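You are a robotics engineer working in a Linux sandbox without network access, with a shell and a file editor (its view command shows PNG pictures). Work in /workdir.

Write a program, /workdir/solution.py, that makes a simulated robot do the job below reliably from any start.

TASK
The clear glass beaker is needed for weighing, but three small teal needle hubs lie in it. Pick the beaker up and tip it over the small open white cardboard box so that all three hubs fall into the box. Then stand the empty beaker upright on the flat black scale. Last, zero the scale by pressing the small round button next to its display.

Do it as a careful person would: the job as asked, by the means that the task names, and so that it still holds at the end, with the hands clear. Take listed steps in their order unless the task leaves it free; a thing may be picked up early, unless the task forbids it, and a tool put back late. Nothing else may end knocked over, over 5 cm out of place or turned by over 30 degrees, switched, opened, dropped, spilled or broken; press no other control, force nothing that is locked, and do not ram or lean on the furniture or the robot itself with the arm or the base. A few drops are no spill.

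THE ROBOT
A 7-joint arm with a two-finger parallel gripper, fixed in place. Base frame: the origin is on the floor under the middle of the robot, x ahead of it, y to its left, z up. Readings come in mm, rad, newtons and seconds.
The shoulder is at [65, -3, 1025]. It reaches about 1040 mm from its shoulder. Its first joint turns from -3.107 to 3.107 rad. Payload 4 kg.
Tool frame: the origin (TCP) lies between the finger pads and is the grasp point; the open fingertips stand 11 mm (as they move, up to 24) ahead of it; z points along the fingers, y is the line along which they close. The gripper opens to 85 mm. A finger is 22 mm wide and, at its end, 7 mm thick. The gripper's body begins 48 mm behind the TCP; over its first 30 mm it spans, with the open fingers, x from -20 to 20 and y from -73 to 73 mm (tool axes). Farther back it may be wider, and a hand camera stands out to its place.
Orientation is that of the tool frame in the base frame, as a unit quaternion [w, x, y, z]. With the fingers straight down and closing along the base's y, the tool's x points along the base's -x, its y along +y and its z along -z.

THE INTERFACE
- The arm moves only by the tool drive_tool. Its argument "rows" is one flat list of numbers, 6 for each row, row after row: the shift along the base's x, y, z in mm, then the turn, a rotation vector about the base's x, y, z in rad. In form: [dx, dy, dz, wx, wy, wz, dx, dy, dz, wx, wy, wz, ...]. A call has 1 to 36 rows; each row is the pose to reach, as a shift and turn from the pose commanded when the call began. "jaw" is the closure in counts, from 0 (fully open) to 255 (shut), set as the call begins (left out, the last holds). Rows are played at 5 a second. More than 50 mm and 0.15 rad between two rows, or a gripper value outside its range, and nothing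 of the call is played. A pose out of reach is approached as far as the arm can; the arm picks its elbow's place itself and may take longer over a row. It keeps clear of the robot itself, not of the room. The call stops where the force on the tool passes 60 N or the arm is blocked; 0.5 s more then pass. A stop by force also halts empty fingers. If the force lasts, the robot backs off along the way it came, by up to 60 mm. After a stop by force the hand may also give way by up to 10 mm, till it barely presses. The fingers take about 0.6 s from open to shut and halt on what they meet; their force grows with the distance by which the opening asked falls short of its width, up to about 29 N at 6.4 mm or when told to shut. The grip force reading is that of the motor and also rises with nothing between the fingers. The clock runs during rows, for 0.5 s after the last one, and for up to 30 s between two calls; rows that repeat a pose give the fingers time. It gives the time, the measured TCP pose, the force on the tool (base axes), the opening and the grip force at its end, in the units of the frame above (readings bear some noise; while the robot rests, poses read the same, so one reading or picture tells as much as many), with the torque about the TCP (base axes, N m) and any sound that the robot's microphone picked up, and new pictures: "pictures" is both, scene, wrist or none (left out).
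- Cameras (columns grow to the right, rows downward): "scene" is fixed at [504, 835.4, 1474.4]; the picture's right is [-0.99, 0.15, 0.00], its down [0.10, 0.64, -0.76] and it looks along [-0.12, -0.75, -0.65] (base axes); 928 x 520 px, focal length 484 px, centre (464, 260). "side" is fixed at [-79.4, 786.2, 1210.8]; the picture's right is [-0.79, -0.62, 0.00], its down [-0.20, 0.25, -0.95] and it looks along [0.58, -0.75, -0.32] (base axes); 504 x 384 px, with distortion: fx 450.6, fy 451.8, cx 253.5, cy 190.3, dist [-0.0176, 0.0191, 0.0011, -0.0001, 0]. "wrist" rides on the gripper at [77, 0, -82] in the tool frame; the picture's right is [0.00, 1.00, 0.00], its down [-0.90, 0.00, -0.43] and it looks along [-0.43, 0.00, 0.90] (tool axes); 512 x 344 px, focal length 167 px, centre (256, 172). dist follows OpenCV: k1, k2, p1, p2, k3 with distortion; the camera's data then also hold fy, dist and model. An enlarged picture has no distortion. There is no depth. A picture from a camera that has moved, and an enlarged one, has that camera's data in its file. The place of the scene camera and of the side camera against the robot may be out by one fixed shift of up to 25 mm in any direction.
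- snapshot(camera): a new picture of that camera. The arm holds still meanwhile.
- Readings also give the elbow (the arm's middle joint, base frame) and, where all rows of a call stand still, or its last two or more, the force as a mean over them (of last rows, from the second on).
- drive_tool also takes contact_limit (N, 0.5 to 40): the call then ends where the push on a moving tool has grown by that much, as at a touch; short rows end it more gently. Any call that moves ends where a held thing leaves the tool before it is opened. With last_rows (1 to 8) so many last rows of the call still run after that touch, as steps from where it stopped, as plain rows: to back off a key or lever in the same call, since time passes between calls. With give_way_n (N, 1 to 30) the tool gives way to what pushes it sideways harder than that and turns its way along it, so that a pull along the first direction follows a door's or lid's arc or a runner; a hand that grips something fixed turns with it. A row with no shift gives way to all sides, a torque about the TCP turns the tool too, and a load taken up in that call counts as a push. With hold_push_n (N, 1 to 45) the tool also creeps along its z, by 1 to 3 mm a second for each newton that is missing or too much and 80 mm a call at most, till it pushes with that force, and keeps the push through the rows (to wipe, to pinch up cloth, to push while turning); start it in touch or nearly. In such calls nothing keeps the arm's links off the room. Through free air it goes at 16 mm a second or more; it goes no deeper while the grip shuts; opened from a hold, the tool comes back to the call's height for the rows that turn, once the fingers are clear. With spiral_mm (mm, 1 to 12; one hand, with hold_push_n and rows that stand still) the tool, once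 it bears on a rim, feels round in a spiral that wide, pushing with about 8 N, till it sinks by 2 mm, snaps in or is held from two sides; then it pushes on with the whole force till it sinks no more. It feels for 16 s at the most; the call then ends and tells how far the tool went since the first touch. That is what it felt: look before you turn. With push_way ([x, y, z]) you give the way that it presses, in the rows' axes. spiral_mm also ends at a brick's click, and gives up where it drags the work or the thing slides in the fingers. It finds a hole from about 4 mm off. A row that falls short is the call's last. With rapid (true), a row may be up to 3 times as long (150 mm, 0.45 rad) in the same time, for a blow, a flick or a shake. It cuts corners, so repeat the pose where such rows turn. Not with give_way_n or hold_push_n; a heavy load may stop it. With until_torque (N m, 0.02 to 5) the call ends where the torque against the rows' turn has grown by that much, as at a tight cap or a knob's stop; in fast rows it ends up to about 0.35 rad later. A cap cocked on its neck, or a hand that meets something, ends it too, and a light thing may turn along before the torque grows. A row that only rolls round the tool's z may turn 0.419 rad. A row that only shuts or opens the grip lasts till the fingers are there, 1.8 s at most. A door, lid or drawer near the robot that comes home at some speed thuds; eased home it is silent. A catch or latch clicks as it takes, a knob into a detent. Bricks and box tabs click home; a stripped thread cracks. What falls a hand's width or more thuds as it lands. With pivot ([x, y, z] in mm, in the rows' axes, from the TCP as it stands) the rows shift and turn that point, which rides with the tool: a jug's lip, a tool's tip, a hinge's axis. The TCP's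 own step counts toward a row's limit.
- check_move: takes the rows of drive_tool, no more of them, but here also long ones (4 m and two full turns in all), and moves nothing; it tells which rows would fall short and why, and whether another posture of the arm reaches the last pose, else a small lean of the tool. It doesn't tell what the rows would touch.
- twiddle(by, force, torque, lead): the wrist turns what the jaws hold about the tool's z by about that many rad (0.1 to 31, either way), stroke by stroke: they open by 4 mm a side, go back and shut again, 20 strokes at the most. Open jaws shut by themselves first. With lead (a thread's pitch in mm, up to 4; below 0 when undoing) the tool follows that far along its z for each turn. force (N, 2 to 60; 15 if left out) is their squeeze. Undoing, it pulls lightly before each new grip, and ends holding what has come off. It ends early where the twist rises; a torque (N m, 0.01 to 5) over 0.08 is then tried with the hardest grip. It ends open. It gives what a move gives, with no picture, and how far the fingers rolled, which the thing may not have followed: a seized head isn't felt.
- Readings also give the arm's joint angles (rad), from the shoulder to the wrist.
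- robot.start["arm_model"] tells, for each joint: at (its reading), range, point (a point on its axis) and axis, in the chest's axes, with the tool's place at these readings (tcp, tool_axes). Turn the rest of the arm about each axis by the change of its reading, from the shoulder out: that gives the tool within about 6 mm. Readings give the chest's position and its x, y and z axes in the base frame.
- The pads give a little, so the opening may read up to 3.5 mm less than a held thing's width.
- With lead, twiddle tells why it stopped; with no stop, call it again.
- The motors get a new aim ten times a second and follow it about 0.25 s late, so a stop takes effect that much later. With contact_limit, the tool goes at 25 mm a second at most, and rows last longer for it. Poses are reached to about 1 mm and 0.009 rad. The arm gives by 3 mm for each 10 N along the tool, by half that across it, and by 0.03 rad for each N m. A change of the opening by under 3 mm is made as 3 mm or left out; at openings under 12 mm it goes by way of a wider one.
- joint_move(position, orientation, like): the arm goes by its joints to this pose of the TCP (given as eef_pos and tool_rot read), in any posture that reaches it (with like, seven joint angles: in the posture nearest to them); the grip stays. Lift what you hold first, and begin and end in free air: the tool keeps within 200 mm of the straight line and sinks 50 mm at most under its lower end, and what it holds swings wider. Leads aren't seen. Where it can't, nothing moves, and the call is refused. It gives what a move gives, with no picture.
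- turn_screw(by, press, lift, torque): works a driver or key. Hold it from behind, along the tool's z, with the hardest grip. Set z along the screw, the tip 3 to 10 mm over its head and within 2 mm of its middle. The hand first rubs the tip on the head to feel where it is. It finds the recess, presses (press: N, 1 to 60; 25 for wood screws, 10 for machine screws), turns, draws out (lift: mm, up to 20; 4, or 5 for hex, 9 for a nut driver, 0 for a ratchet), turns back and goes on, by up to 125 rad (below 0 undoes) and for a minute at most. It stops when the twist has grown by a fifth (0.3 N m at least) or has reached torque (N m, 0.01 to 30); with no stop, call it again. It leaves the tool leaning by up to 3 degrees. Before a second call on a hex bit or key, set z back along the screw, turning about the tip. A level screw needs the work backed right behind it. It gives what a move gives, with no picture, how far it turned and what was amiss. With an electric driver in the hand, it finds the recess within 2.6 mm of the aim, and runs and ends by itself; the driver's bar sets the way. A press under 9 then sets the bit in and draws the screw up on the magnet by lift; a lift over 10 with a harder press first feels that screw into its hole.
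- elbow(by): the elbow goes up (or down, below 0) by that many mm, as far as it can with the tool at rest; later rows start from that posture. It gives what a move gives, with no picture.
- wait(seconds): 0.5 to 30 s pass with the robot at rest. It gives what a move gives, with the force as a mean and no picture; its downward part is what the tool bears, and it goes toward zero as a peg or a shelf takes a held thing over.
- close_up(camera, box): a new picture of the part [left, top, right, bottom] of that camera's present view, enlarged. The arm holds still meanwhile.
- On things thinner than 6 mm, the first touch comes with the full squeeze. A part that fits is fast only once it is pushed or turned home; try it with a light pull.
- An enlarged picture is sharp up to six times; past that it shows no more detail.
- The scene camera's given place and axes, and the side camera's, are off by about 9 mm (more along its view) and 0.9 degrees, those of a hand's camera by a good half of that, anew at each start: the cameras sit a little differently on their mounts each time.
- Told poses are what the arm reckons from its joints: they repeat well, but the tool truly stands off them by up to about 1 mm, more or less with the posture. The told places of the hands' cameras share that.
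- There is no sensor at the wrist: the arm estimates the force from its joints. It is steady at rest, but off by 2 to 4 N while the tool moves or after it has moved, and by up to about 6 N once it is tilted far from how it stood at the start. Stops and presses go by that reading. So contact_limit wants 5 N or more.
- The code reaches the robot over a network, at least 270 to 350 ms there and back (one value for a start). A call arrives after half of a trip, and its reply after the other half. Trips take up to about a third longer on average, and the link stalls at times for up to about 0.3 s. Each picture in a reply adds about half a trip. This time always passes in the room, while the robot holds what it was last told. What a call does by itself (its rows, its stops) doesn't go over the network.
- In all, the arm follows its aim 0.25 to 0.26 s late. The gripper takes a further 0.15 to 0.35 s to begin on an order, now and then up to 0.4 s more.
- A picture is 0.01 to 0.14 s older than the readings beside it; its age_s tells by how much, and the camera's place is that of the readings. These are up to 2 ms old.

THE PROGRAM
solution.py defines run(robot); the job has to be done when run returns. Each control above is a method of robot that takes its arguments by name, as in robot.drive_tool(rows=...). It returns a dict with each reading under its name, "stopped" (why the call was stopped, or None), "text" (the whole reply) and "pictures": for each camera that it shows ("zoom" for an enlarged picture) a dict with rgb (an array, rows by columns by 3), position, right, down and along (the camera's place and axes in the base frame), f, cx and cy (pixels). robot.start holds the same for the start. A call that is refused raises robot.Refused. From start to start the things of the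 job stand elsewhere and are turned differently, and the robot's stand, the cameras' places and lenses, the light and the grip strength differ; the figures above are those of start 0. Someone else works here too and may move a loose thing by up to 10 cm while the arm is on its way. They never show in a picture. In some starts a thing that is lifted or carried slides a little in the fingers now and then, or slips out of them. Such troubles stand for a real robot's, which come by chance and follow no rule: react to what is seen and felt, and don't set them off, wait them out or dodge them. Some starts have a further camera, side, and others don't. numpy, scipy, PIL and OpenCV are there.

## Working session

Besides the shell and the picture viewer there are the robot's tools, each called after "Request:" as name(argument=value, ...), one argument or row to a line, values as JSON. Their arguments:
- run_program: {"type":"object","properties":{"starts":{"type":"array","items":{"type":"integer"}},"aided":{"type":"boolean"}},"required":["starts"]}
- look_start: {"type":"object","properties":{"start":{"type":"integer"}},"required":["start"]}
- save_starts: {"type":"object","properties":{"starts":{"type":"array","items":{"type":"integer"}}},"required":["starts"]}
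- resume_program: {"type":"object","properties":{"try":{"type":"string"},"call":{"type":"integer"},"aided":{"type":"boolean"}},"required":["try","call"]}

Start 0 reads:
time: 0.0
eef_pos: [245.5, 285.6, 1194.9]
tool_rot: [0.0, 0.0, 1.0, 0.0]
wrist_force: [0.0, 0.0, 0.0]
wrist_torque: [0.0, 0.0, 0.0]
grip_width: 85.1
finger_force: 0.1
joint angles: [1.021, 0.075, 0.033, 1.304, -0.002, 1.763, 2.154]
elbow: [81.0, 24.3, 1444.0]
chest position: [-0.0, -0.1, 1024.8]
chest axes: [[1.0, 0.0, 0.0], [0.0, 1.0, 0.0], [0.0, 0.0, 1.0]]
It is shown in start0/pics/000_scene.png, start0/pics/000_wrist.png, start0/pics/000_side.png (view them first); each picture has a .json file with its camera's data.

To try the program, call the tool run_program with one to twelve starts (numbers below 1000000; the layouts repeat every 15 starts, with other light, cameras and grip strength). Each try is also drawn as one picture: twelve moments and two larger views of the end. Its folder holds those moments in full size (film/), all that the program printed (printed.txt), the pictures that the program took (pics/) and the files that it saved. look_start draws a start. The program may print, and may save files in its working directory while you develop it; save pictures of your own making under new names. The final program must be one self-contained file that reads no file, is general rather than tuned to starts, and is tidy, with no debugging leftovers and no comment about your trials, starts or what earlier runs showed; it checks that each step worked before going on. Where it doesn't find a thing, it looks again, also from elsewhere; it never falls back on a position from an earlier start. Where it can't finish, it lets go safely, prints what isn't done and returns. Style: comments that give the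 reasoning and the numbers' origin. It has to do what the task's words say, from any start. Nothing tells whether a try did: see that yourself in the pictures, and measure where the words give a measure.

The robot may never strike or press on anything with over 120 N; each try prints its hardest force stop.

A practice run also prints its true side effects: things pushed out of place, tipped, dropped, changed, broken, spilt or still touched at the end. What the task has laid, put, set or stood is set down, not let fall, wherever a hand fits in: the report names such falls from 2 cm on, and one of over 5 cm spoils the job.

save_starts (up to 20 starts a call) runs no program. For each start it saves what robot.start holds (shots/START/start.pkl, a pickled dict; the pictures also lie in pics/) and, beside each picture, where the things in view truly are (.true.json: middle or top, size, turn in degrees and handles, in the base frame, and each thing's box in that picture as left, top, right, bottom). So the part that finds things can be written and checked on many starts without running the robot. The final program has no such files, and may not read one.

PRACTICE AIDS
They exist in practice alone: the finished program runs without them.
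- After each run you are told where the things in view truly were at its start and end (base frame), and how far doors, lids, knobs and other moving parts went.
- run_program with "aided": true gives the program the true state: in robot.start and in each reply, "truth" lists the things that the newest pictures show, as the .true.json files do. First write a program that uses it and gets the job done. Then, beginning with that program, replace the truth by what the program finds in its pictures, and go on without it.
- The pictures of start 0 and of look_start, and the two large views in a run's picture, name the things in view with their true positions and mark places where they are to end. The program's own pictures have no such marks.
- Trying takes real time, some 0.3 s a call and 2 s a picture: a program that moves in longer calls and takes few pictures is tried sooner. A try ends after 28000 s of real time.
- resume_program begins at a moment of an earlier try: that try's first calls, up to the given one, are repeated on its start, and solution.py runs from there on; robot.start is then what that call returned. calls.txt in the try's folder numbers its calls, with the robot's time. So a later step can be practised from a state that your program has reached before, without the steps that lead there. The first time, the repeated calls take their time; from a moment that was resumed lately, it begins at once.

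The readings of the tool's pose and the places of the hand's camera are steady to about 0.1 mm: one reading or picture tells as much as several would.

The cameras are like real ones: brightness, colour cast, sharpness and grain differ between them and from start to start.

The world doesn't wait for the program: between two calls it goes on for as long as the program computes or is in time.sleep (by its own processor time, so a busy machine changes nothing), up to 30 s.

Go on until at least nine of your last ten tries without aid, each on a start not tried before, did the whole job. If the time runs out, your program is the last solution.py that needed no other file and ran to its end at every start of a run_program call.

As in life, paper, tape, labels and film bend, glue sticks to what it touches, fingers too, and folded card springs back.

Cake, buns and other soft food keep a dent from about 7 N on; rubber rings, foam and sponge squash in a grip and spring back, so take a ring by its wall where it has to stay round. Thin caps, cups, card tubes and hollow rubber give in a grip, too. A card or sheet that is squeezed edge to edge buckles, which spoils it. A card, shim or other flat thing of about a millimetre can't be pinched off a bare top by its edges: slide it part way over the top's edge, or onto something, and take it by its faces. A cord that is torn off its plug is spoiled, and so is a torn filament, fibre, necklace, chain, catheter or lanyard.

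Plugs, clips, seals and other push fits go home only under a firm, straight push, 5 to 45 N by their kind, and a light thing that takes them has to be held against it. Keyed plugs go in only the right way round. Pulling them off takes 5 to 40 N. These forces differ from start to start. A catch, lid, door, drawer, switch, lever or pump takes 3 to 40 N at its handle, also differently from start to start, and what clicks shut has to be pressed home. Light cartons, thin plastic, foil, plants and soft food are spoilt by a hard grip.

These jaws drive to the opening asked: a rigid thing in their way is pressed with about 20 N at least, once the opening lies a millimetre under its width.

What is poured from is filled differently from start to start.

```bash
cd /workdir; ls -laR . | head -50; cat start0/pics/*.json; nproc; free -g; python3 -c "import sys, cv2, scipy, numpy; print(sys.version, cv2.__version__, scipy.__version__, numpy.__version__)"; pip list 2>/dev/null
```

```text
.:
total 16
drwxr-xr-x  4 agent agent 4096 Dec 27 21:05 .
drwxr-xr-x 22 root  root  4096 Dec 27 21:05 ..
drwxr-xr-x  2 agent agent 4096 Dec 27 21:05 pics
drwxr-xr-x  3 agent agent 4096 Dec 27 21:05 start0

./pics:
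total 8
drwxr-xr-x 2 agent agent 4096 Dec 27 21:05 .
drwxr-xr-x 4 agent agent 4096 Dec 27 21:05 ..

./start0:
total 12
drwxr-xr-x 3 agent agent 4096 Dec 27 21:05 .
drwxr-xr-x 4 agent agent 4096 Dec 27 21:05 ..
drwxr-xr-x 2 agent agent 4096 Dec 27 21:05 pics

./start0/pics:
total 1288
drwxr-xr-x 2 agent agent   4096 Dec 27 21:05 .
drwxr-xr-x 3 agent agent   4096 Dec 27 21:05 ..
-rw-r--r-- 1 agent agent    196 Jan  1  1970 000_scene.json
-rw-r--r-- 1 agent agent 766479 Jan  1  1970 000_scene.png
-rw-r--r-- 1 agent agent    276 Jan  1  1970 000_side.json
-rw-r--r-- 1 agent agent 282745 Jan  1  1970 000_side.png
-rw-r--r-- 1 agent agent    191 Jan  1  1970 000_wrist.json
-rw-r--r-- 1 agent agent 237611 Jan  1  1970 000_wrist.png
{"position": [504.0, 835.4, 1474.4], "right": [-0.9881, 0.1539, 0.0], "down": [0.1004, 0.6449, -0.7576], "along": [-0.1166, -0.7486, -0.6527], "f": 484.3, "cx": 464.0, "cy": 260.0, "age_s": 0.043}{"position": [-79.4, 786.2, 1210.8], "right": [-0.7872, -0.6167, 0.0], "down": [-0.1973, 0.2519, -0.9474], "along": [0.5843, -0.7458, -0.3199], "f": 450.6, "cx": 253.5, "cy": 190.3, "fy": 451.8, "dist": [-0.0176, 0.0191, 0.0011, -0.0001, 0], "model": "radial", "age_s": 0.038}{"position": [169.2, 285.5, 1276.1], "right": [0.0002, 1.0, -0.0003], "down": [0.9026, 0.0, 0.4306], "along": [0.4306, -0.0003, -0.9026], "f": 166.6, "cx": 256.0, "cy": 172.0, "age_s": 0.024}2
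               total        used        free      shared  buff/cache   available
Mem:               3           0           3           0           0           3
Swap:              0           0           0
3.13.15 (main, Aug  5 2026, 12:25:43) [GCC 15.3.0] 4.12.0 1.16.1 2.3.5
```

View /workdir/start0/pics/000_scene.png

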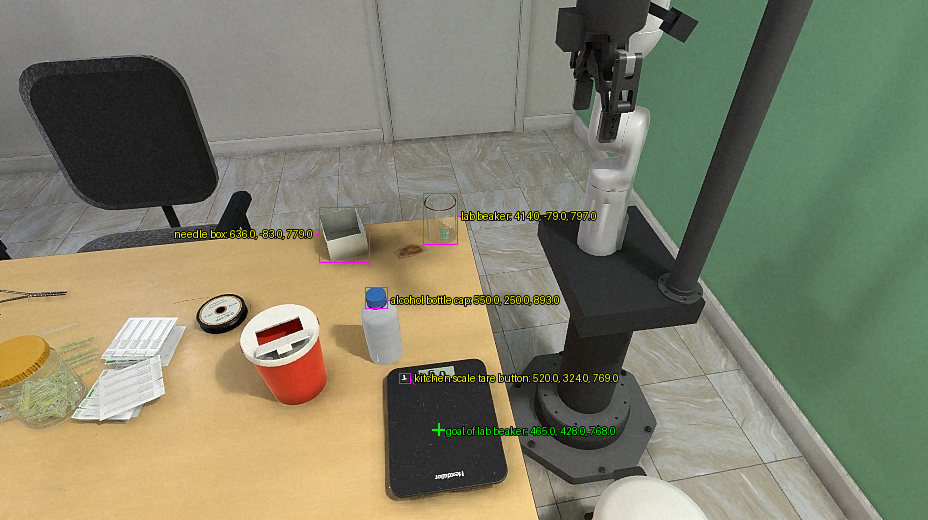

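View /workdir/start0/pics/000_wrist.png

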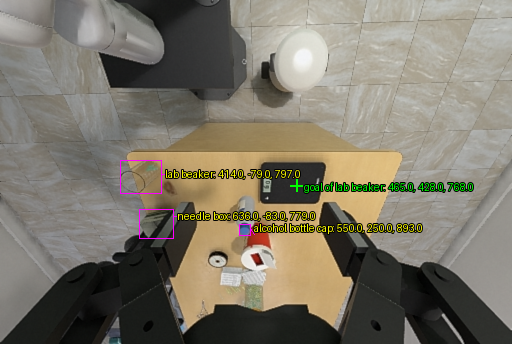

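View /workdir/start0/pics/000_side.png

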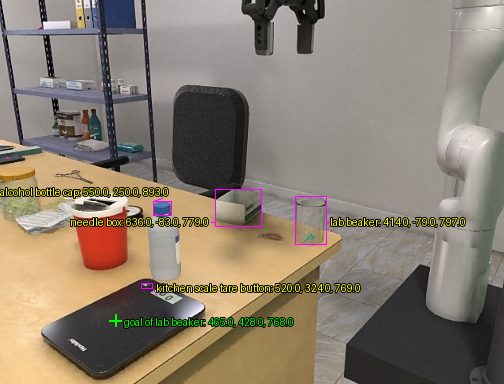

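Request:
save_starts(
  starts=[0,1,2,3,4,5,6,7,8,9,10,11,12,13,14,15,16,17,18,19],
)

```text
shots/0: start.pkl, pics/000_scene.true.json, pics/000_wrist.true.json, pics/000_side.true.json
shots/1: start.pkl, pics/000_scene.true.json, pics/000_wrist.true.json, pics/000_side.true.json
shots/2: start.pkl, pics/000_scene.true.json, pics/000_wrist.true.json, pics/000_side.true.json
shots/3: start.pkl, pics/000_scene.true.json, pics/000_wrist.true.json, pics/000_side.true.json
shots/4: start.pkl, pics/000_scene.true.json, pics/000_wrist.true.json, pics/000_side.true.json
shots/5: start.pkl, pics/000_scene.true.json, pics/000_wrist.true.json, pics/000_side.true.json
shots/6: start.pkl, pics/000_scene.true.json, pics/000_wrist.true.json, pics/000_side.true.json
shots/7: start.pkl, pics/000_scene.true.json, pics/000_wrist.true.json, pics/000_side.true.json
shots/8: start.pkl, pics/000_scene.true.json, pics/000_wrist.true.json, pics/000_side.true.json
shots/9: start.pkl, pics/000_scene.true.json, pics/000_wrist.true.json, pics/000_side.true.json
shots/10: start.pkl, pics/000_scene.true.json, pics/000_wrist.true.json, pics/000_side.true.json
shots/11: start.pkl, pics/000_scene.true.json, pics/000_wrist.true.json, pics/000_side.true.json
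shots/12: start.pkl, pics/000_scene.true.json, pics/000_wrist.true.json, pics/000_side.true.json
shots/13: start.pkl, pics/000_scene.true.json, pics/000_wrist.true.json, pics/000_side.true.json
shots/14: start.pkl, pics/000_scene.true.json, pics/000_wrist.true.json, pics/000_side.true.json
shots/15: start.pkl, pics/000_scene.true.json, pics/000_wrist.true.json, pics/000_side.true.json
shots/16: start.pkl, pics/000_scene.true.json, pics/000_wrist.true.json, pics/000_side.true.json
shots/17: start.pkl, pics/000_scene.true.json, pics/000_wrist.true.json, pics/000_side.true.json
shots/18: start.pkl, pics/000_scene.true.json, pics/000_wrist.true.json, pics/000_side.true.json
shots/19: start.pkl, pics/000_scene.true.json, pics/000_wrist.true.json, pics/000_side.true.json
```

```bash
cd /workdir; ls shots/0 shots/0/pics shots/1/pics; cat shots/0/pics/000_scene.true.json; echo; cat shots/0/pics/000_wrist.true.json; echo; python3 -c "
import pickle, numpy as np
s=pickle.load(open('shots/0/start.pkl','rb'))
for k,v in s.items():
    if k=='pictures':
        for c,p in v.items(): print(c,{a:(b if a!='rgb' else b.shape) for a,b in p.items()})
    else: print(k,repr(v))
"
```

```text
shots/0:
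pics
start.pkl

shots/0/pics:
000_scene.json
000_scene.png
000_scene.true.json
000_side.json
000_side.png
000_side.true.json
000_wrist.json
000_wrist.png
000_wrist.true.json

shots/1/pics:
000_scene.json
000_scene.png
000_scene.true.json
000_side.json
000_side.png
000_side.true.json
000_wrist.json
000_wrist.png
000_wrist.true.json
{"time_s": 0.0, "things": [{"name": "lab beaker", "centre": [414.0, -79.0, 797.0], "size": [75.0, 71.0, 95.0], "yaw": -170.0, "tilt": 0, "foot_top_z": [750.0, 845.0], "box": [423, 193, 457, 244]}, {"name": "needle box", "centre": [636.0, -83.0, 779.0], "size": [105.0, 85.0, 58.0], "yaw": -76.0, "tilt": 0, "foot_top_z": [750.0, 808.0], "box": [319, 207, 369, 262]}, {"name": "kitchen scale pan", "top": [465.0, 428.0, 768.0], "size": [146.0, 140.0], "yaw": 0.0}, {"name": "kitchen scale tare button", "centre": [520.0, 324.0, 769.0], "handles": [[520.0, 324.0, 771.0]], "moves": "slides", "axis": [0.0, 0.0, -1.0], "now": -0.0, "shut_open": [0.0, 2.0], "box": [399, 373, 410, 383]}, {"name": "alcohol bottle cap", "centre": [550.0, 250.0, 893.0], "size": [33.0, 33.0, 16.0], "yaw": 10.0, "tilt": 0, "foot_top_z": [885.0, 901.0], "box": [365, 287, 387, 308]}]}
{"time_s": 0.0, "things": [{"name": "lab beaker", "centre": [414.0, -79.0, 797.0], "size": [75.0, 71.0, 95.0], "yaw": -170.0, "tilt": 0, "foot_top_z": [750.0, 845.0], "box": [120, 160, 161, 193]}, {"name": "needle box", "centre": [636.0, -83.0, 779.0], "size": [105.0, 85.0, 58.0], "yaw": -76.0, "tilt": 0, "foot_top_z": [750.0, 808.0], "box": [139, 209, 173, 238]}, {"name": "kitchen scale pan", "top": [465.0, 428.0, 768.0], "size": [146.0, 140.0], "yaw": 0.0}, {"name": "kitchen scale tare button", "centre": [520.0, 324.0, 769.0], "handles": [[520.0, 324.0, 771.0]], "moves": "slides", "axis": [0.0, 0.0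, -1.0], "now": -0.0, "shut_open": [0.0, 2.0]}, {"name": "alcohol bottle cap", "centre": [550.0, 250.0, 893.0], "size": [33.0, 33.0, 16.0], "yaw": 10.0, "tilt": 0, "foot_top_z": [885.0, 901.0], "box": [239, 224, 250, 235]}]}
stopped None
text 'time: 0.0\neef_pos: [245.5, 285.6, 1194.9]\ntool_rot: [0.0, 0.0, 1.0, 0.0]\nwrist_force: [0.0, 0.0, 0.0]\nwrist_torque: [0.0, 0.0, 0.0]\ngrip_width: 85.1\nfinger_force: 0.1\njoint angles: [1.021, 0.075, 0.033, 1.304, -0.002, 1.763, 2.154]\nelbow: [81.0, 24.3, 1444.0]\nchest position: [-0.0, -0.1, 1024.8]\nchest axes: [[1.0, 0.0, 0.0], [0.0, 1.0, 0.0], [0.0, 0.0, 1.0]]'
time 0.0
eef_pos [245.5, 285.6, 1194.9]
tool_rot [0.0, 0.0, 1.0, 0.0]
wrist_force [0.0, 0.0, 0.0]
wrist_torque [0.0, 0.0, 0.0]
grip_width 85.1
finger_force 0.1
joint angles [1.021, 0.075, 0.033, 1.304, -0.002, 1.763, 2.154]
elbow [81.0, 24.3, 1444.0]
chest position [-0.0, -0.1, 1024.8]
chest axes [[1.0, 0.0, 0.0], [0.0, 1.0, 0.0], [0.0, 0.0, 1.0]]
scene {'position': array([ 504. ,  835.4, 1474.4]), 'right': array([-0.9881,  0.1539,  0.    ]), 'down': array([ 0.1004,  0.6449, -0.7576]), 'along': array([-0.1166, -0.7486, -0.6527]), 'f': 484.3, 'cx': 464.0, 'cy': 260.0, 'age_s': 0.043, 'rgb': (520, 928, 3)}
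wrist {'position': array([ 169.2,  285.5, 1276.1]), 'right': array([ 2.e-04,  1.e+00, -3.e-04]), 'down': array([0.9026, 0.    , 0.4306]), 'along': array([ 4.306e-01, -3.000e-04, -9.026e-01]), 'f': 166.6, 'cx': 256.0, 'cy': 172.0, 'age_s': 0.024, 'rgb': (344, 512, 3)}
side {'position': array([ -79.4,  786.2, 1210.8]), 'right': array([-0.7872, -0.6167,  0.    ]), 'down': array([-0.1973,  0.2519, -0.9474]), 'along': array([ 0.5843, -0.7458, -0.3199]), 'f': 450.6, 'cx': 253.5, 'cy': 190.3, 'fy': 451.8, 'dist': array([-0.0176,  0.0191,  0.0011, -0.0001,  0.    ]), 'model': 'radial', 'age_s': 0.038, 'rgb': (384, 504, 3)}
arm_model {'at': [1.02032, 0.07453, 0.03264, 1.30411, -0.00227, 1.76278, 2.15374], 'range': [[-3.05433, 3.05433], [-2.19911, 2.19911], [-3.05433, 3.05433], [0.03491, 2.53073], [-3.05433, 3.05433], [-2.04204, 2.04204], [-3.05433, 3.05433]], 'point': [[60.0, 0.0, -128.4], [64.6, -2.8, 0.0], [78.2, 7.2, 209.8], [81.1, 24.0, 419.6], [188.3, 198.4, 459.4], [245.4, 285.3, 479.6], [245.2, 285.4, 312.2]], 'axis': [[0.0, 0.0, 1.0], [-0.8523, 0.5231, 0.0], [-0.0389, -0.0634, -0.9972], [-0.8348, 0.5505, -0.0024], [-0.54, -0.8197, -0.191], [-0.8351, 0.5502, -0.0002], [-0.0002, -0.0001, 1.0]], 'slides': [False, False, False, False, False, False, False], 'tcp': [245.3, 285.4, 170.1], 'tool_axes': [[-1.0, -0.0003, -0.0002], [-0.0003, 1.0, 0.0001], [0.0002, 0.0001, -1.0]]}
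```

```bash
cd /workdir; python3 -c "
import pickle, numpy as np, json,glob
for i in range(20):
    s=pickle.load(open(f'shots/{i}/start.pkl','rb'))
    T={}
    for f in glob.glob(f'shots/{i}/pics/*.true.json'):
        for t in json.load(open(f))['things']: T[t['name']]=t
    print(i, s['eef_pos'], s['chest position'], list(s['pictures']), s['pictures']['scene']['position'], s['pictures']['scene']['f'], s['pictures']['scene']['rgb'].shape,s['pictures']['wrist']['f'], s['joint angles'])
    for n,t in T.items(): print('    ',n,t.get('centre',t.get('top')),t.get('size'),t.get('yaw'),t.get('foot_top_z'))
"
python3 -c "
from PIL import Image
for k in range(0,20,6):
    im=Image.new('RGB',(928*2,520*3))
    for j in range(6):
        if k+j<20: im.paste(Image.open(f'shots/{k+j}/pics/000_scene.png'),(928*(j%2),520*(j//2)))
    im.save(f'/tmp/m{k}.png')
"
```

```text
0 [245.5, 285.6, 1194.9] [-0.0, -0.1, 1024.8] ['scene', 'wrist', 'side'] [ 504.   835.4 1474.4] 484.3 (520, 928, 3) 166.6 [1.021, 0.075, 0.033, 1.304, -0.002, 1.763, 2.154]
     lab beaker [414.0, -79.0, 797.0] [75.0, 71.0, 95.0] -170.0 [750.0, 845.0]
     needle box [636.0, -83.0, 779.0] [105.0, 85.0, 58.0] -76.0 [750.0, 808.0]
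     kitchen scale pan [465.0, 428.0, 768.0] [146.0, 140.0] 0.0 None
     kitchen scale tare button [520.0, 324.0, 769.0] None None None
     alcohol bottle cap [550.0, 250.0, 893.0] [33.0, 33.0, 16.0] 10.0 [885.0, 901.0]
1 [160.5, 340.7, 1135.5] [-0.0, -0.0, 1024.7] ['scene', 'wrist', 'side'] [ 300.6 -363.8 1609. ] 637.5 (520, 928, 3) 166.6 [1.279, 0.098, 0.002, 1.47, -0.002, 1.574, 1.862]
     lab beaker [412.0, 48.0, 797.0] [75.0, 71.0, 95.0] -7.0 [750.0, 845.0]
     needle box [622.0, -101.0, 779.0] [105.0, 85.0, 58.0] 100.0 [750.0, 808.0]
     kitchen scale pan [465.0, 428.0, 768.0] [146.0, 140.0] 0.0 None
     kitchen scale tare button [520.0, 324.0, 769.0] None None None
2 [251.7, 279.5, 1189.3] [-0.1, 0.1, 1024.6] ['scene', 'wrist', 'side'] [ 358.4 -328.7 1605.4] 619.0 (520, 928, 3) 166.6 [0.986, 0.068, 0.023, 1.328, -0.002, 1.744, 2.18]
     lab beaker [534.0, -81.0, 797.0] [75.0, 71.0, 95.0] -120.0 [750.0, 845.0]
     needle box [789.0, -5.0, 779.0] [105.0, 85.0, 58.0] -85.0 [750.0, 808.0]
     kitchen scale pan [515.0, 428.0, 768.0] [146.0, 140.0] 0.0 None
     kitchen scale tare button [570.0, 324.0, 769.0] None None None
3 [429.6, -164.0, 1111.9] [0.1, -0.1, 1024.7] ['scene', 'wrist', 'side'] [ 479.4  141.6 1803.7] 714.3 (520, 928, 3) 166.6 [-0.014, 0.225, 0.536, 1.414, -0.113, 1.532, -2.599]
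     lab beaker [577.0, -69.0, 797.0] [75.0, 71.0, 95.0] -69.0 [750.0, 845.0]
     needle box [547.0, 64.0, 779.0] [105.0, 85.0, 58.0] -120.0 [750.0, 808.0]
     kitchen scale pan [465.0, 428.0, 768.0] [146.0, 140.0] 0.0 None
     kitchen scale tare button [520.0, 324.0, 769.0] None None None
4 [431.8, -159.8, 1090.2] [-0.1, -0.1, 1024.9] ['scene', 'wrist', 'side'] [ 969.7  598.6 1477.4] 605.9 (520, 928, 3) 166.6 [0.093, 0.239, 0.656, 1.484, -0.143, 1.466, -2.576]
     lab beaker [413.0, 3.0, 797.0] [75.0, 71.0, 95.0] 76.0 [750.0, 845.0]
     needle box [733.0, -52.0, 779.0] [105.0, 85.0, 58.0] -86.0 [750.0, 808.0]
     kitchen scale pan [415.0, 428.0, 768.0] [146.0, 140.0] 0.0 None
     kitchen scale tare button [470.0, 324.0, 769.0] None None None
5 [212.8, 310.2, 1151.3] [0.0, 0.1, 1024.6] ['scene', 'wrist', 'side'] [1029.4  -59.4 1480.8] 505.3 (520, 928, 3) 166.6 [1.103, 0.077, -0.007, 1.442, 0.0, 1.625, 2.032]
     lab beaker [600.0, 65.0, 797.0] [75.0, 71.0, 95.0] 86.0 [750.0, 845.0]
     needle box [723.0, 42.0, 779.0] [105.0, 85.0, 58.0] 41.0 [750.0, 808.0]
     kitchen scale pan [515.0, 428.0, 768.0] [146.0, 140.0] 0.0 None
     kitchen scale tare button [570.0, 324.0, 769.0] None None None
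6 [457.5, -44.1, 1099.7] [0.0, 0.1, 1024.8] ['scene', 'wrist', 'side'] [1064.1  732.  1461.7] 650.1 (520, 928, 3) 166.6 [0.836, 0.574, 1.653, 1.478, -0.576, 1.693, -2.388]
     lab beaker [498.0, -2.0, 797.0] [75.0, 71.0, 95.0] 29.0 [750.0, 845.0]
     needle box [831.0, -11.0, 779.0] [105.0, 85.0, 58.0] 151.0 [750.0, 808.0]
     kitchen scale pan [465.0, 478.0, 768.0] [146.0, 140.0] 0.0 None
     kitchen scale tare button [520.0, 374.0, 769.0] None None None
     alcohol bottle cap [550.0, 300.0, 893.0] [33.0, 33.0, 16.0] 10.0 [885.0, 901.0]
7 [374.3, 39.8, 1130.6] [0.1, 0.0, 1024.8] ['scene', 'wrist', 'side'] [ 518.9 -193.5 1718.4] 615.1 (520, 928, 3) 166.6 [2.014, -0.527, 1.208, 1.609, 0.496, 1.716, 2.363]
     lab beaker [485.0, -144.0, 797.0] [75.0, 71.0, 95.0] 151.0 [750.0, 845.0]
     needle box [665.0, -63.0, 779.0] [105.0, 85.0, 58.0] 162.0 [750.0, 808.0]
     kitchen scale pan [465.0, 378.0, 768.0] [146.0, 140.0] 0.0 None
     kitchen scale tare button [520.0, 274.0, 769.0] None None None
     alcohol bottle cap [550.0, 200.0, 893.0] [33.0, 33.0, 16.0] 10.0 [885.0, 901.0]
     alcohol bottle [550.0, 200.0, 824.0] [60.0, 60.0, 148.0] 10.0 [750.0, 898.0]
8 [365.9, 278.6, 1150.5] [0.3, -0.1, 1024.8] ['scene', 'wrist', 'side'] [ 896.4  166.4 1629.8] 714.3 (520, 928, 3) 166.6 [0.742, 0.241, 0.009, 1.246, -0.002, 1.655, 2.409]
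     lab beaker [541.0, 70.0, 797.0] [75.0, 71.0, 95.0] -127.0 [750.0, 845.0]
     needle box [572.0, -84.0, 779.0] [105.0, 85.0, 58.0] -160.0 [750.0, 808.0]
     broken needle hub [526.0, 67.0, 756.0] [8.0, 7.0, 20.0] -127.0 [752.0, 761.0]
     kitchen scale pan [415.0, 428.0, 768.0] [146.0, 140.0] 0.0 None
     kitchen scale tare button [470.0, 324.0, 769.0] None None None
     alcohol bottle cap [500.0, 250.0, 893.0] [33.0, 33.0, 16.0] 10.0 [885.0, 901.0]
     alcohol bottle [500.0, 250.0, 824.0] [60.0, 60.0, 148.0] 10.0 [750.0, 898.0]
     sharps bin flap [636.0, 328.0, 898.0] None None None
     kitchen scale [415.0, 410.0, 759.0] [170.0, 220.0, 18.0] 0.0 [750.0, 768.0]
     sharps bin [650.0, 290.0, 817.0] [119.0, 113.0, 134.0] 20.0 [750.0, 884.0]
9 [185.0, 327.1, 1106.5] [-0.0, 0.0, 1024.8] ['scene', 'wrist', 'side'] [ 272.7 -247.5 1631.7] 598.7 (520, 928, 3) 166.6 [1.199, 0.087, -0.003, 1.573, 0.0, 1.48, 1.946]
     lab beaker [505.0, -80.0, 797.0] [75.0, 71.0, 95.0] 79.0 [750.0, 845.0]
     needle box [639.0, -42.0, 779.0] [105.0, 85.0, 58.0] -100.0 [750.0, 808.0]
     kitchen scale pan [415.0, 428.0, 768.0] [146.0, 140.0] 0.0 None
     kitchen scale tare button [470.0, 324.0, 769.0] None None None
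     alcohol bottle cap [500.0, 250.0, 893.0] [33.0, 33.0, 16.0] 10.0 [885.0, 901.0]
     kitchen scale [415.0, 410.0, 759.0] [170.0, 220.0, 18.0] 0.0 [750.0, 768.0]
     alcohol bottle [500.0, 250.0, 824.0] [60.0, 60.0, 148.0] 10.0 [750.0, 898.0]
10 [525.7, 132.2, 1102.0] [-0.1, 0.1, 1024.8] ['scene', 'wrist', 'side'] [-152.1  749.1 1181.3] 714.3 (520, 928, 3) 166.6 [-0.18, 0.543, -0.871, 1.127, 0.407, 1.641, 2.555]
     lab beaker [431.0, 10.0, 797.0] [75.0, 71.0, 95.0] -152.0 [750.0, 845.0]
     needle box [708.0, -10.0, 779.0] [105.0, 85.0, 58.0] -84.0 [750.0, 808.0]
     kitchen scale pan [465.0, 478.0, 768.0] [146.0, 140.0] 0.0 None
     kitchen scale tare button [520.0, 374.0, 769.0] None None None
     alcohol bottle cap [550.0, 300.0, 893.0] [33.0, 33.0, 16.0] 10.0 [885.0, 901.0]
     alcohol bottle [550.0, 300.0, 824.0] [60.0, 60.0, 148.0] 10.0 [750.0, 898.0]
     sharps bin flap [686.0, 378.0, 898.0] None None None
     sharps bin [700.0, 340.0, 817.0] [119.0, 113.0, 134.0] 20.0 [750.0, 884.0]
11 [400.6, -236.2, 1164.0] [-0.1, 0.0, 1024.7] ['scene', 'wrist', 'side'] [1361.7  443.  1645.5] 714.3 (520, 928, 3) 166.6 [-0.394, 0.246, 0.304, 1.203, -0.073, 1.703, -2.461]
     lab beaker [606.0, -16.0, 797.0] [75.0, 71.0, 95.0] 57.0 [750.0, 845.0]
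     needle box [629.0, -143.0, 779.0] [105.0, 85.0, 58.0] -109.0 [750.0, 808.0]
     kitchen scale pan [465.0, 378.0, 768.0] [146.0, 140.0] 0.0 None
     kitchen scale tare button [520.0, 274.0, 769.0] None None None
12 [407.9, 190.3, 1139.1] [-0.0, 0.0, 1024.8] ['scene', 'wrist', 'side'] [ 379.7 -470.3 1539.8] 575.6 (520, 928, 3) 166.6 [0.126, 0.232, -0.497, 1.325, 0.11, 1.611, 2.534]
     lab beaker [473.0, -168.0, 797.0] [75.0, 71.0, 95.0] -97.0 [750.0, 845.0]
     needle box [629.0, -138.0, 779.0] [105.0, 85.0, 58.0] -171.0 [750.0, 808.0]
     kitchen scale pan [465.0, 378.0, 768.0] [146.0, 140.0] 0.0 None
     kitchen scale tare button [520.0, 274.0, 769.0] None None None
     alcohol bottle cap [550.0, 200.0, 893.0] [33.0, 33.0, 16.0] 10.0 [885.0, 901.0]
     alcohol bottle [550.0, 200.0, 824.0] [60.0, 60.0, 148.0] 10.0 [750.0, 898.0]
     sharps bin flap [686.0, 278.0, 898.0] None None None
     kitchen scale [465.0, 360.0, 759.0] [170.0, 220.0, 18.0] 0.0 [750.0, 768.0]
     sharps bin [700.0, 240.0, 817.0] [119.0, 113.0, 134.0] 20.0 [750.0, 884.0]
13 [427.4, -20.8, 1135.7] [-0.0, -0.0, 1024.7] ['scene', 'wrist', 'side'] [1093.   477.8 1399.2] 632.0 (520, 928, 3) 166.6 [2.051, -0.578, 1.379, 1.463, 0.579, 1.765, 2.56]
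     lab beaker [483.0, -138.0, 797.0] [75.0, 71.0, 95.0] 170.0 [750.0, 845.0]
     needle box [688.0, -156.0, 779.0] [105.0, 85.0, 58.0] 92.0 [750.0, 808.0]
     kitchen scale pan [465.0, 378.0, 768.0] [146.0, 140.0] 0.0 None
     kitchen scale tare button [520.0, 274.0, 769.0] None None None
     alcohol bottle cap [550.0, 200.0, 893.0] [33.0, 33.0, 16.0] 10.0 [885.0, 901.0]
     alcohol bottle [550.0, 200.0, 824.0] [60.0, 60.0, 148.0] 10.0 [750.0, 898.0]
14 [378.7, 260.7, 1168.8] [-0.0, 0.1, 1024.8] ['scene', 'wrist', 'side'] [1019.    65.2 1566.7] 631.2 (520, 928, 3) 166.6 [0.628, 0.244, -0.075, 1.183, 0.017, 1.714, 2.442]
     lab beaker [683.0, 78.0, 797.0] [75.0, 71.0, 95.0] 122.0 [750.0, 845.0]
     needle box [543.0, -43.0, 779.0] [105.0, 85.0, 58.0] -102.0 [750.0, 808.0]
     kitchen scale pan [465.0, 428.0, 768.0] [146.0, 140.0] 0.0 None
     kitchen scale tare button [520.0, 324.0, 769.0] None None None
     alcohol bottle cap [550.0, 250.0, 893.0] [33.0, 33.0, 16.0] 10.0 [885.0, 901.0]
     alcohol bottle [550.0, 250.0, 824.0] [60.0, 60.0, 148.0] 10.0 [750.0, 898.0]
     sharps bin flap [686.0, 328.0, 898.0] None None None
     kitchen scale [465.0, 410.0, 759.0] [170.0, 220.0, 18.0] 0.0 [750.0, 768.0]
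15 [328.3, -183.0, 1188.3] [0.0, 0.0, 1025.0] ['scene', 'wrist', 'side'] [ 643.9   69.1 1778.7] 632.1 (520, 928, 3) 166.6 [0.019, 0.023, 0.649, 1.386, -0.014, 1.738, -2.513]
     lab beaker [414.0, -79.0, 797.0] [75.0, 71.0, 95.0] -170.0 [750.0, 845.0]
     needle box [636.0, -83.0, 779.0] [105.0, 85.0, 58.0] -76.0 [750.0, 808.0]
     kitchen scale pan [465.0, 428.0, 768.0] [146.0, 140.0] 0.0 None
     kitchen scale tare button [520.0, 324.0, 769.0] None None None
16 [450.3, -91.8, 1100.1] [0.2, 0.1, 1024.7] ['scene', 'wrist', 'side'] [ 556.4 -439.  1530.7] 556.7 (520, 928, 3) 166.6 [0.229, 0.225, 0.604, 1.459, -0.127, 1.497, -2.772]
     lab beaker [412.0, 48.0, 797.0] [75.0, 71.0, 95.0] -7.0 [750.0, 845.0]
     needle box [622.0, -101.0, 779.0] [105.0, 85.0, 58.0] 100.0 [750.0, 808.0]
     kitchen scale pan [465.0, 428.0, 768.0] [146.0, 140.0] 0.0 None
     kitchen scale tare button [520.0, 324.0, 769.0] None None None
     alcohol bottle cap [550.0, 250.0, 893.0] [33.0, 33.0, 16.0] 10.0 [885.0, 901.0]
17 [207.4, 314.3, 1098.6] [-0.2, -0.2, 1024.8] ['scene', 'wrist', 'side'] [ 441.3 -377.9 1566.3] 595.5 (520, 928, 3) 166.6 [1.115, 0.084, -0.014, 1.602, 0.0, 1.456, 2.011]
     lab beaker [534.0, -81.0, 797.0] [75.0, 71.0, 95.0] -120.0 [750.0, 845.0]
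     needle box [789.0, -5.0, 779.0] [105.0, 85.0, 58.0] -85.0 [750.0, 808.0]
     kitchen scale pan [515.0, 428.0, 768.0] [146.0, 140.0] 0.0 None
     kitchen scale tare button [570.0, 324.0, 769.0] None None None
     alcohol bottle cap [600.0, 250.0, 893.0] [33.0, 33.0, 16.0] 10.0 [885.0, 901.0]
18 [362.9, 99.2, 1153.2] [-0.1, -0.1, 1024.9] ['scene', 'wrist', 'side'] [ 928.2   66.  1598.9] 714.3 (520, 928, 3) 166.6 [2.051, -0.311, 1.339, 1.532, 0.304, 1.677, 2.454]
     lab beaker [577.0, -69.0, 797.0] [75.0, 71.0, 95.0] -69.0 [750.0, 845.0]
     needle box [547.0, 64.0, 779.0] [105.0, 85.0, 58.0] -120.0 [750.0, 808.0]
     kitchen scale pan [465.0, 428.0, 768.0] [146.0, 140.0] 0.0 None
     kitchen scale tare button [520.0, 324.0, 769.0] None None None
     alcohol bottle cap [550.0, 250.0, 893.0] [33.0, 33.0, 16.0] 10.0 [885.0, 901.0]
     alcohol bottle [550.0, 250.0, 824.0] [60.0, 60.0, 148.0] 10.0 [750.0, 898.0]
19 [390.5, 242.8, 1154.5] [-0.0, -0.3, 1024.9] ['scene', 'wrist', 'side'] [1109.8  546.1 1387.9] 695.9 (520, 928, 3) 166.6 [0.536, 0.237, -0.129, 1.239, 0.03, 1.665, 2.484]
     lab beaker [413.0, 3.0, 797.0] [75.0, 71.0, 95.0] 76.0 [750.0, 845.0]
     needle box [733.0, -52.0, 779.0] [105.0, 85.0, 58.0] -86.0 [750.0, 808.0]
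     kitchen scale pan [415.0, 428.0, 768.0] [146.0, 140.0] 0.0 None
     kitchen scale tare button [470.0, 324.0, 769.0] None None None
     alcohol bottle cap [500.0, 250.0, 893.0] [33.0, 33.0, 16.0] 10.0 [885.0, 901.0]
     alcohol bottle [500.0, 250.0, 824.0] [60.0, 60.0, 148.0] 10.0 [750.0, 898.0]
     sharps bin flap [636.0, 328.0, 898.0] None None None
     sharps bin [650.0, 290.0, 817.0] [119.0, 113.0, 134.0] 20.0 [750.0, 884.0]
     kitchen scale [415.0, 410.0, 759.0] [170.0, 220.0, 18.0] 0.0 [750.0, 768.0]
```

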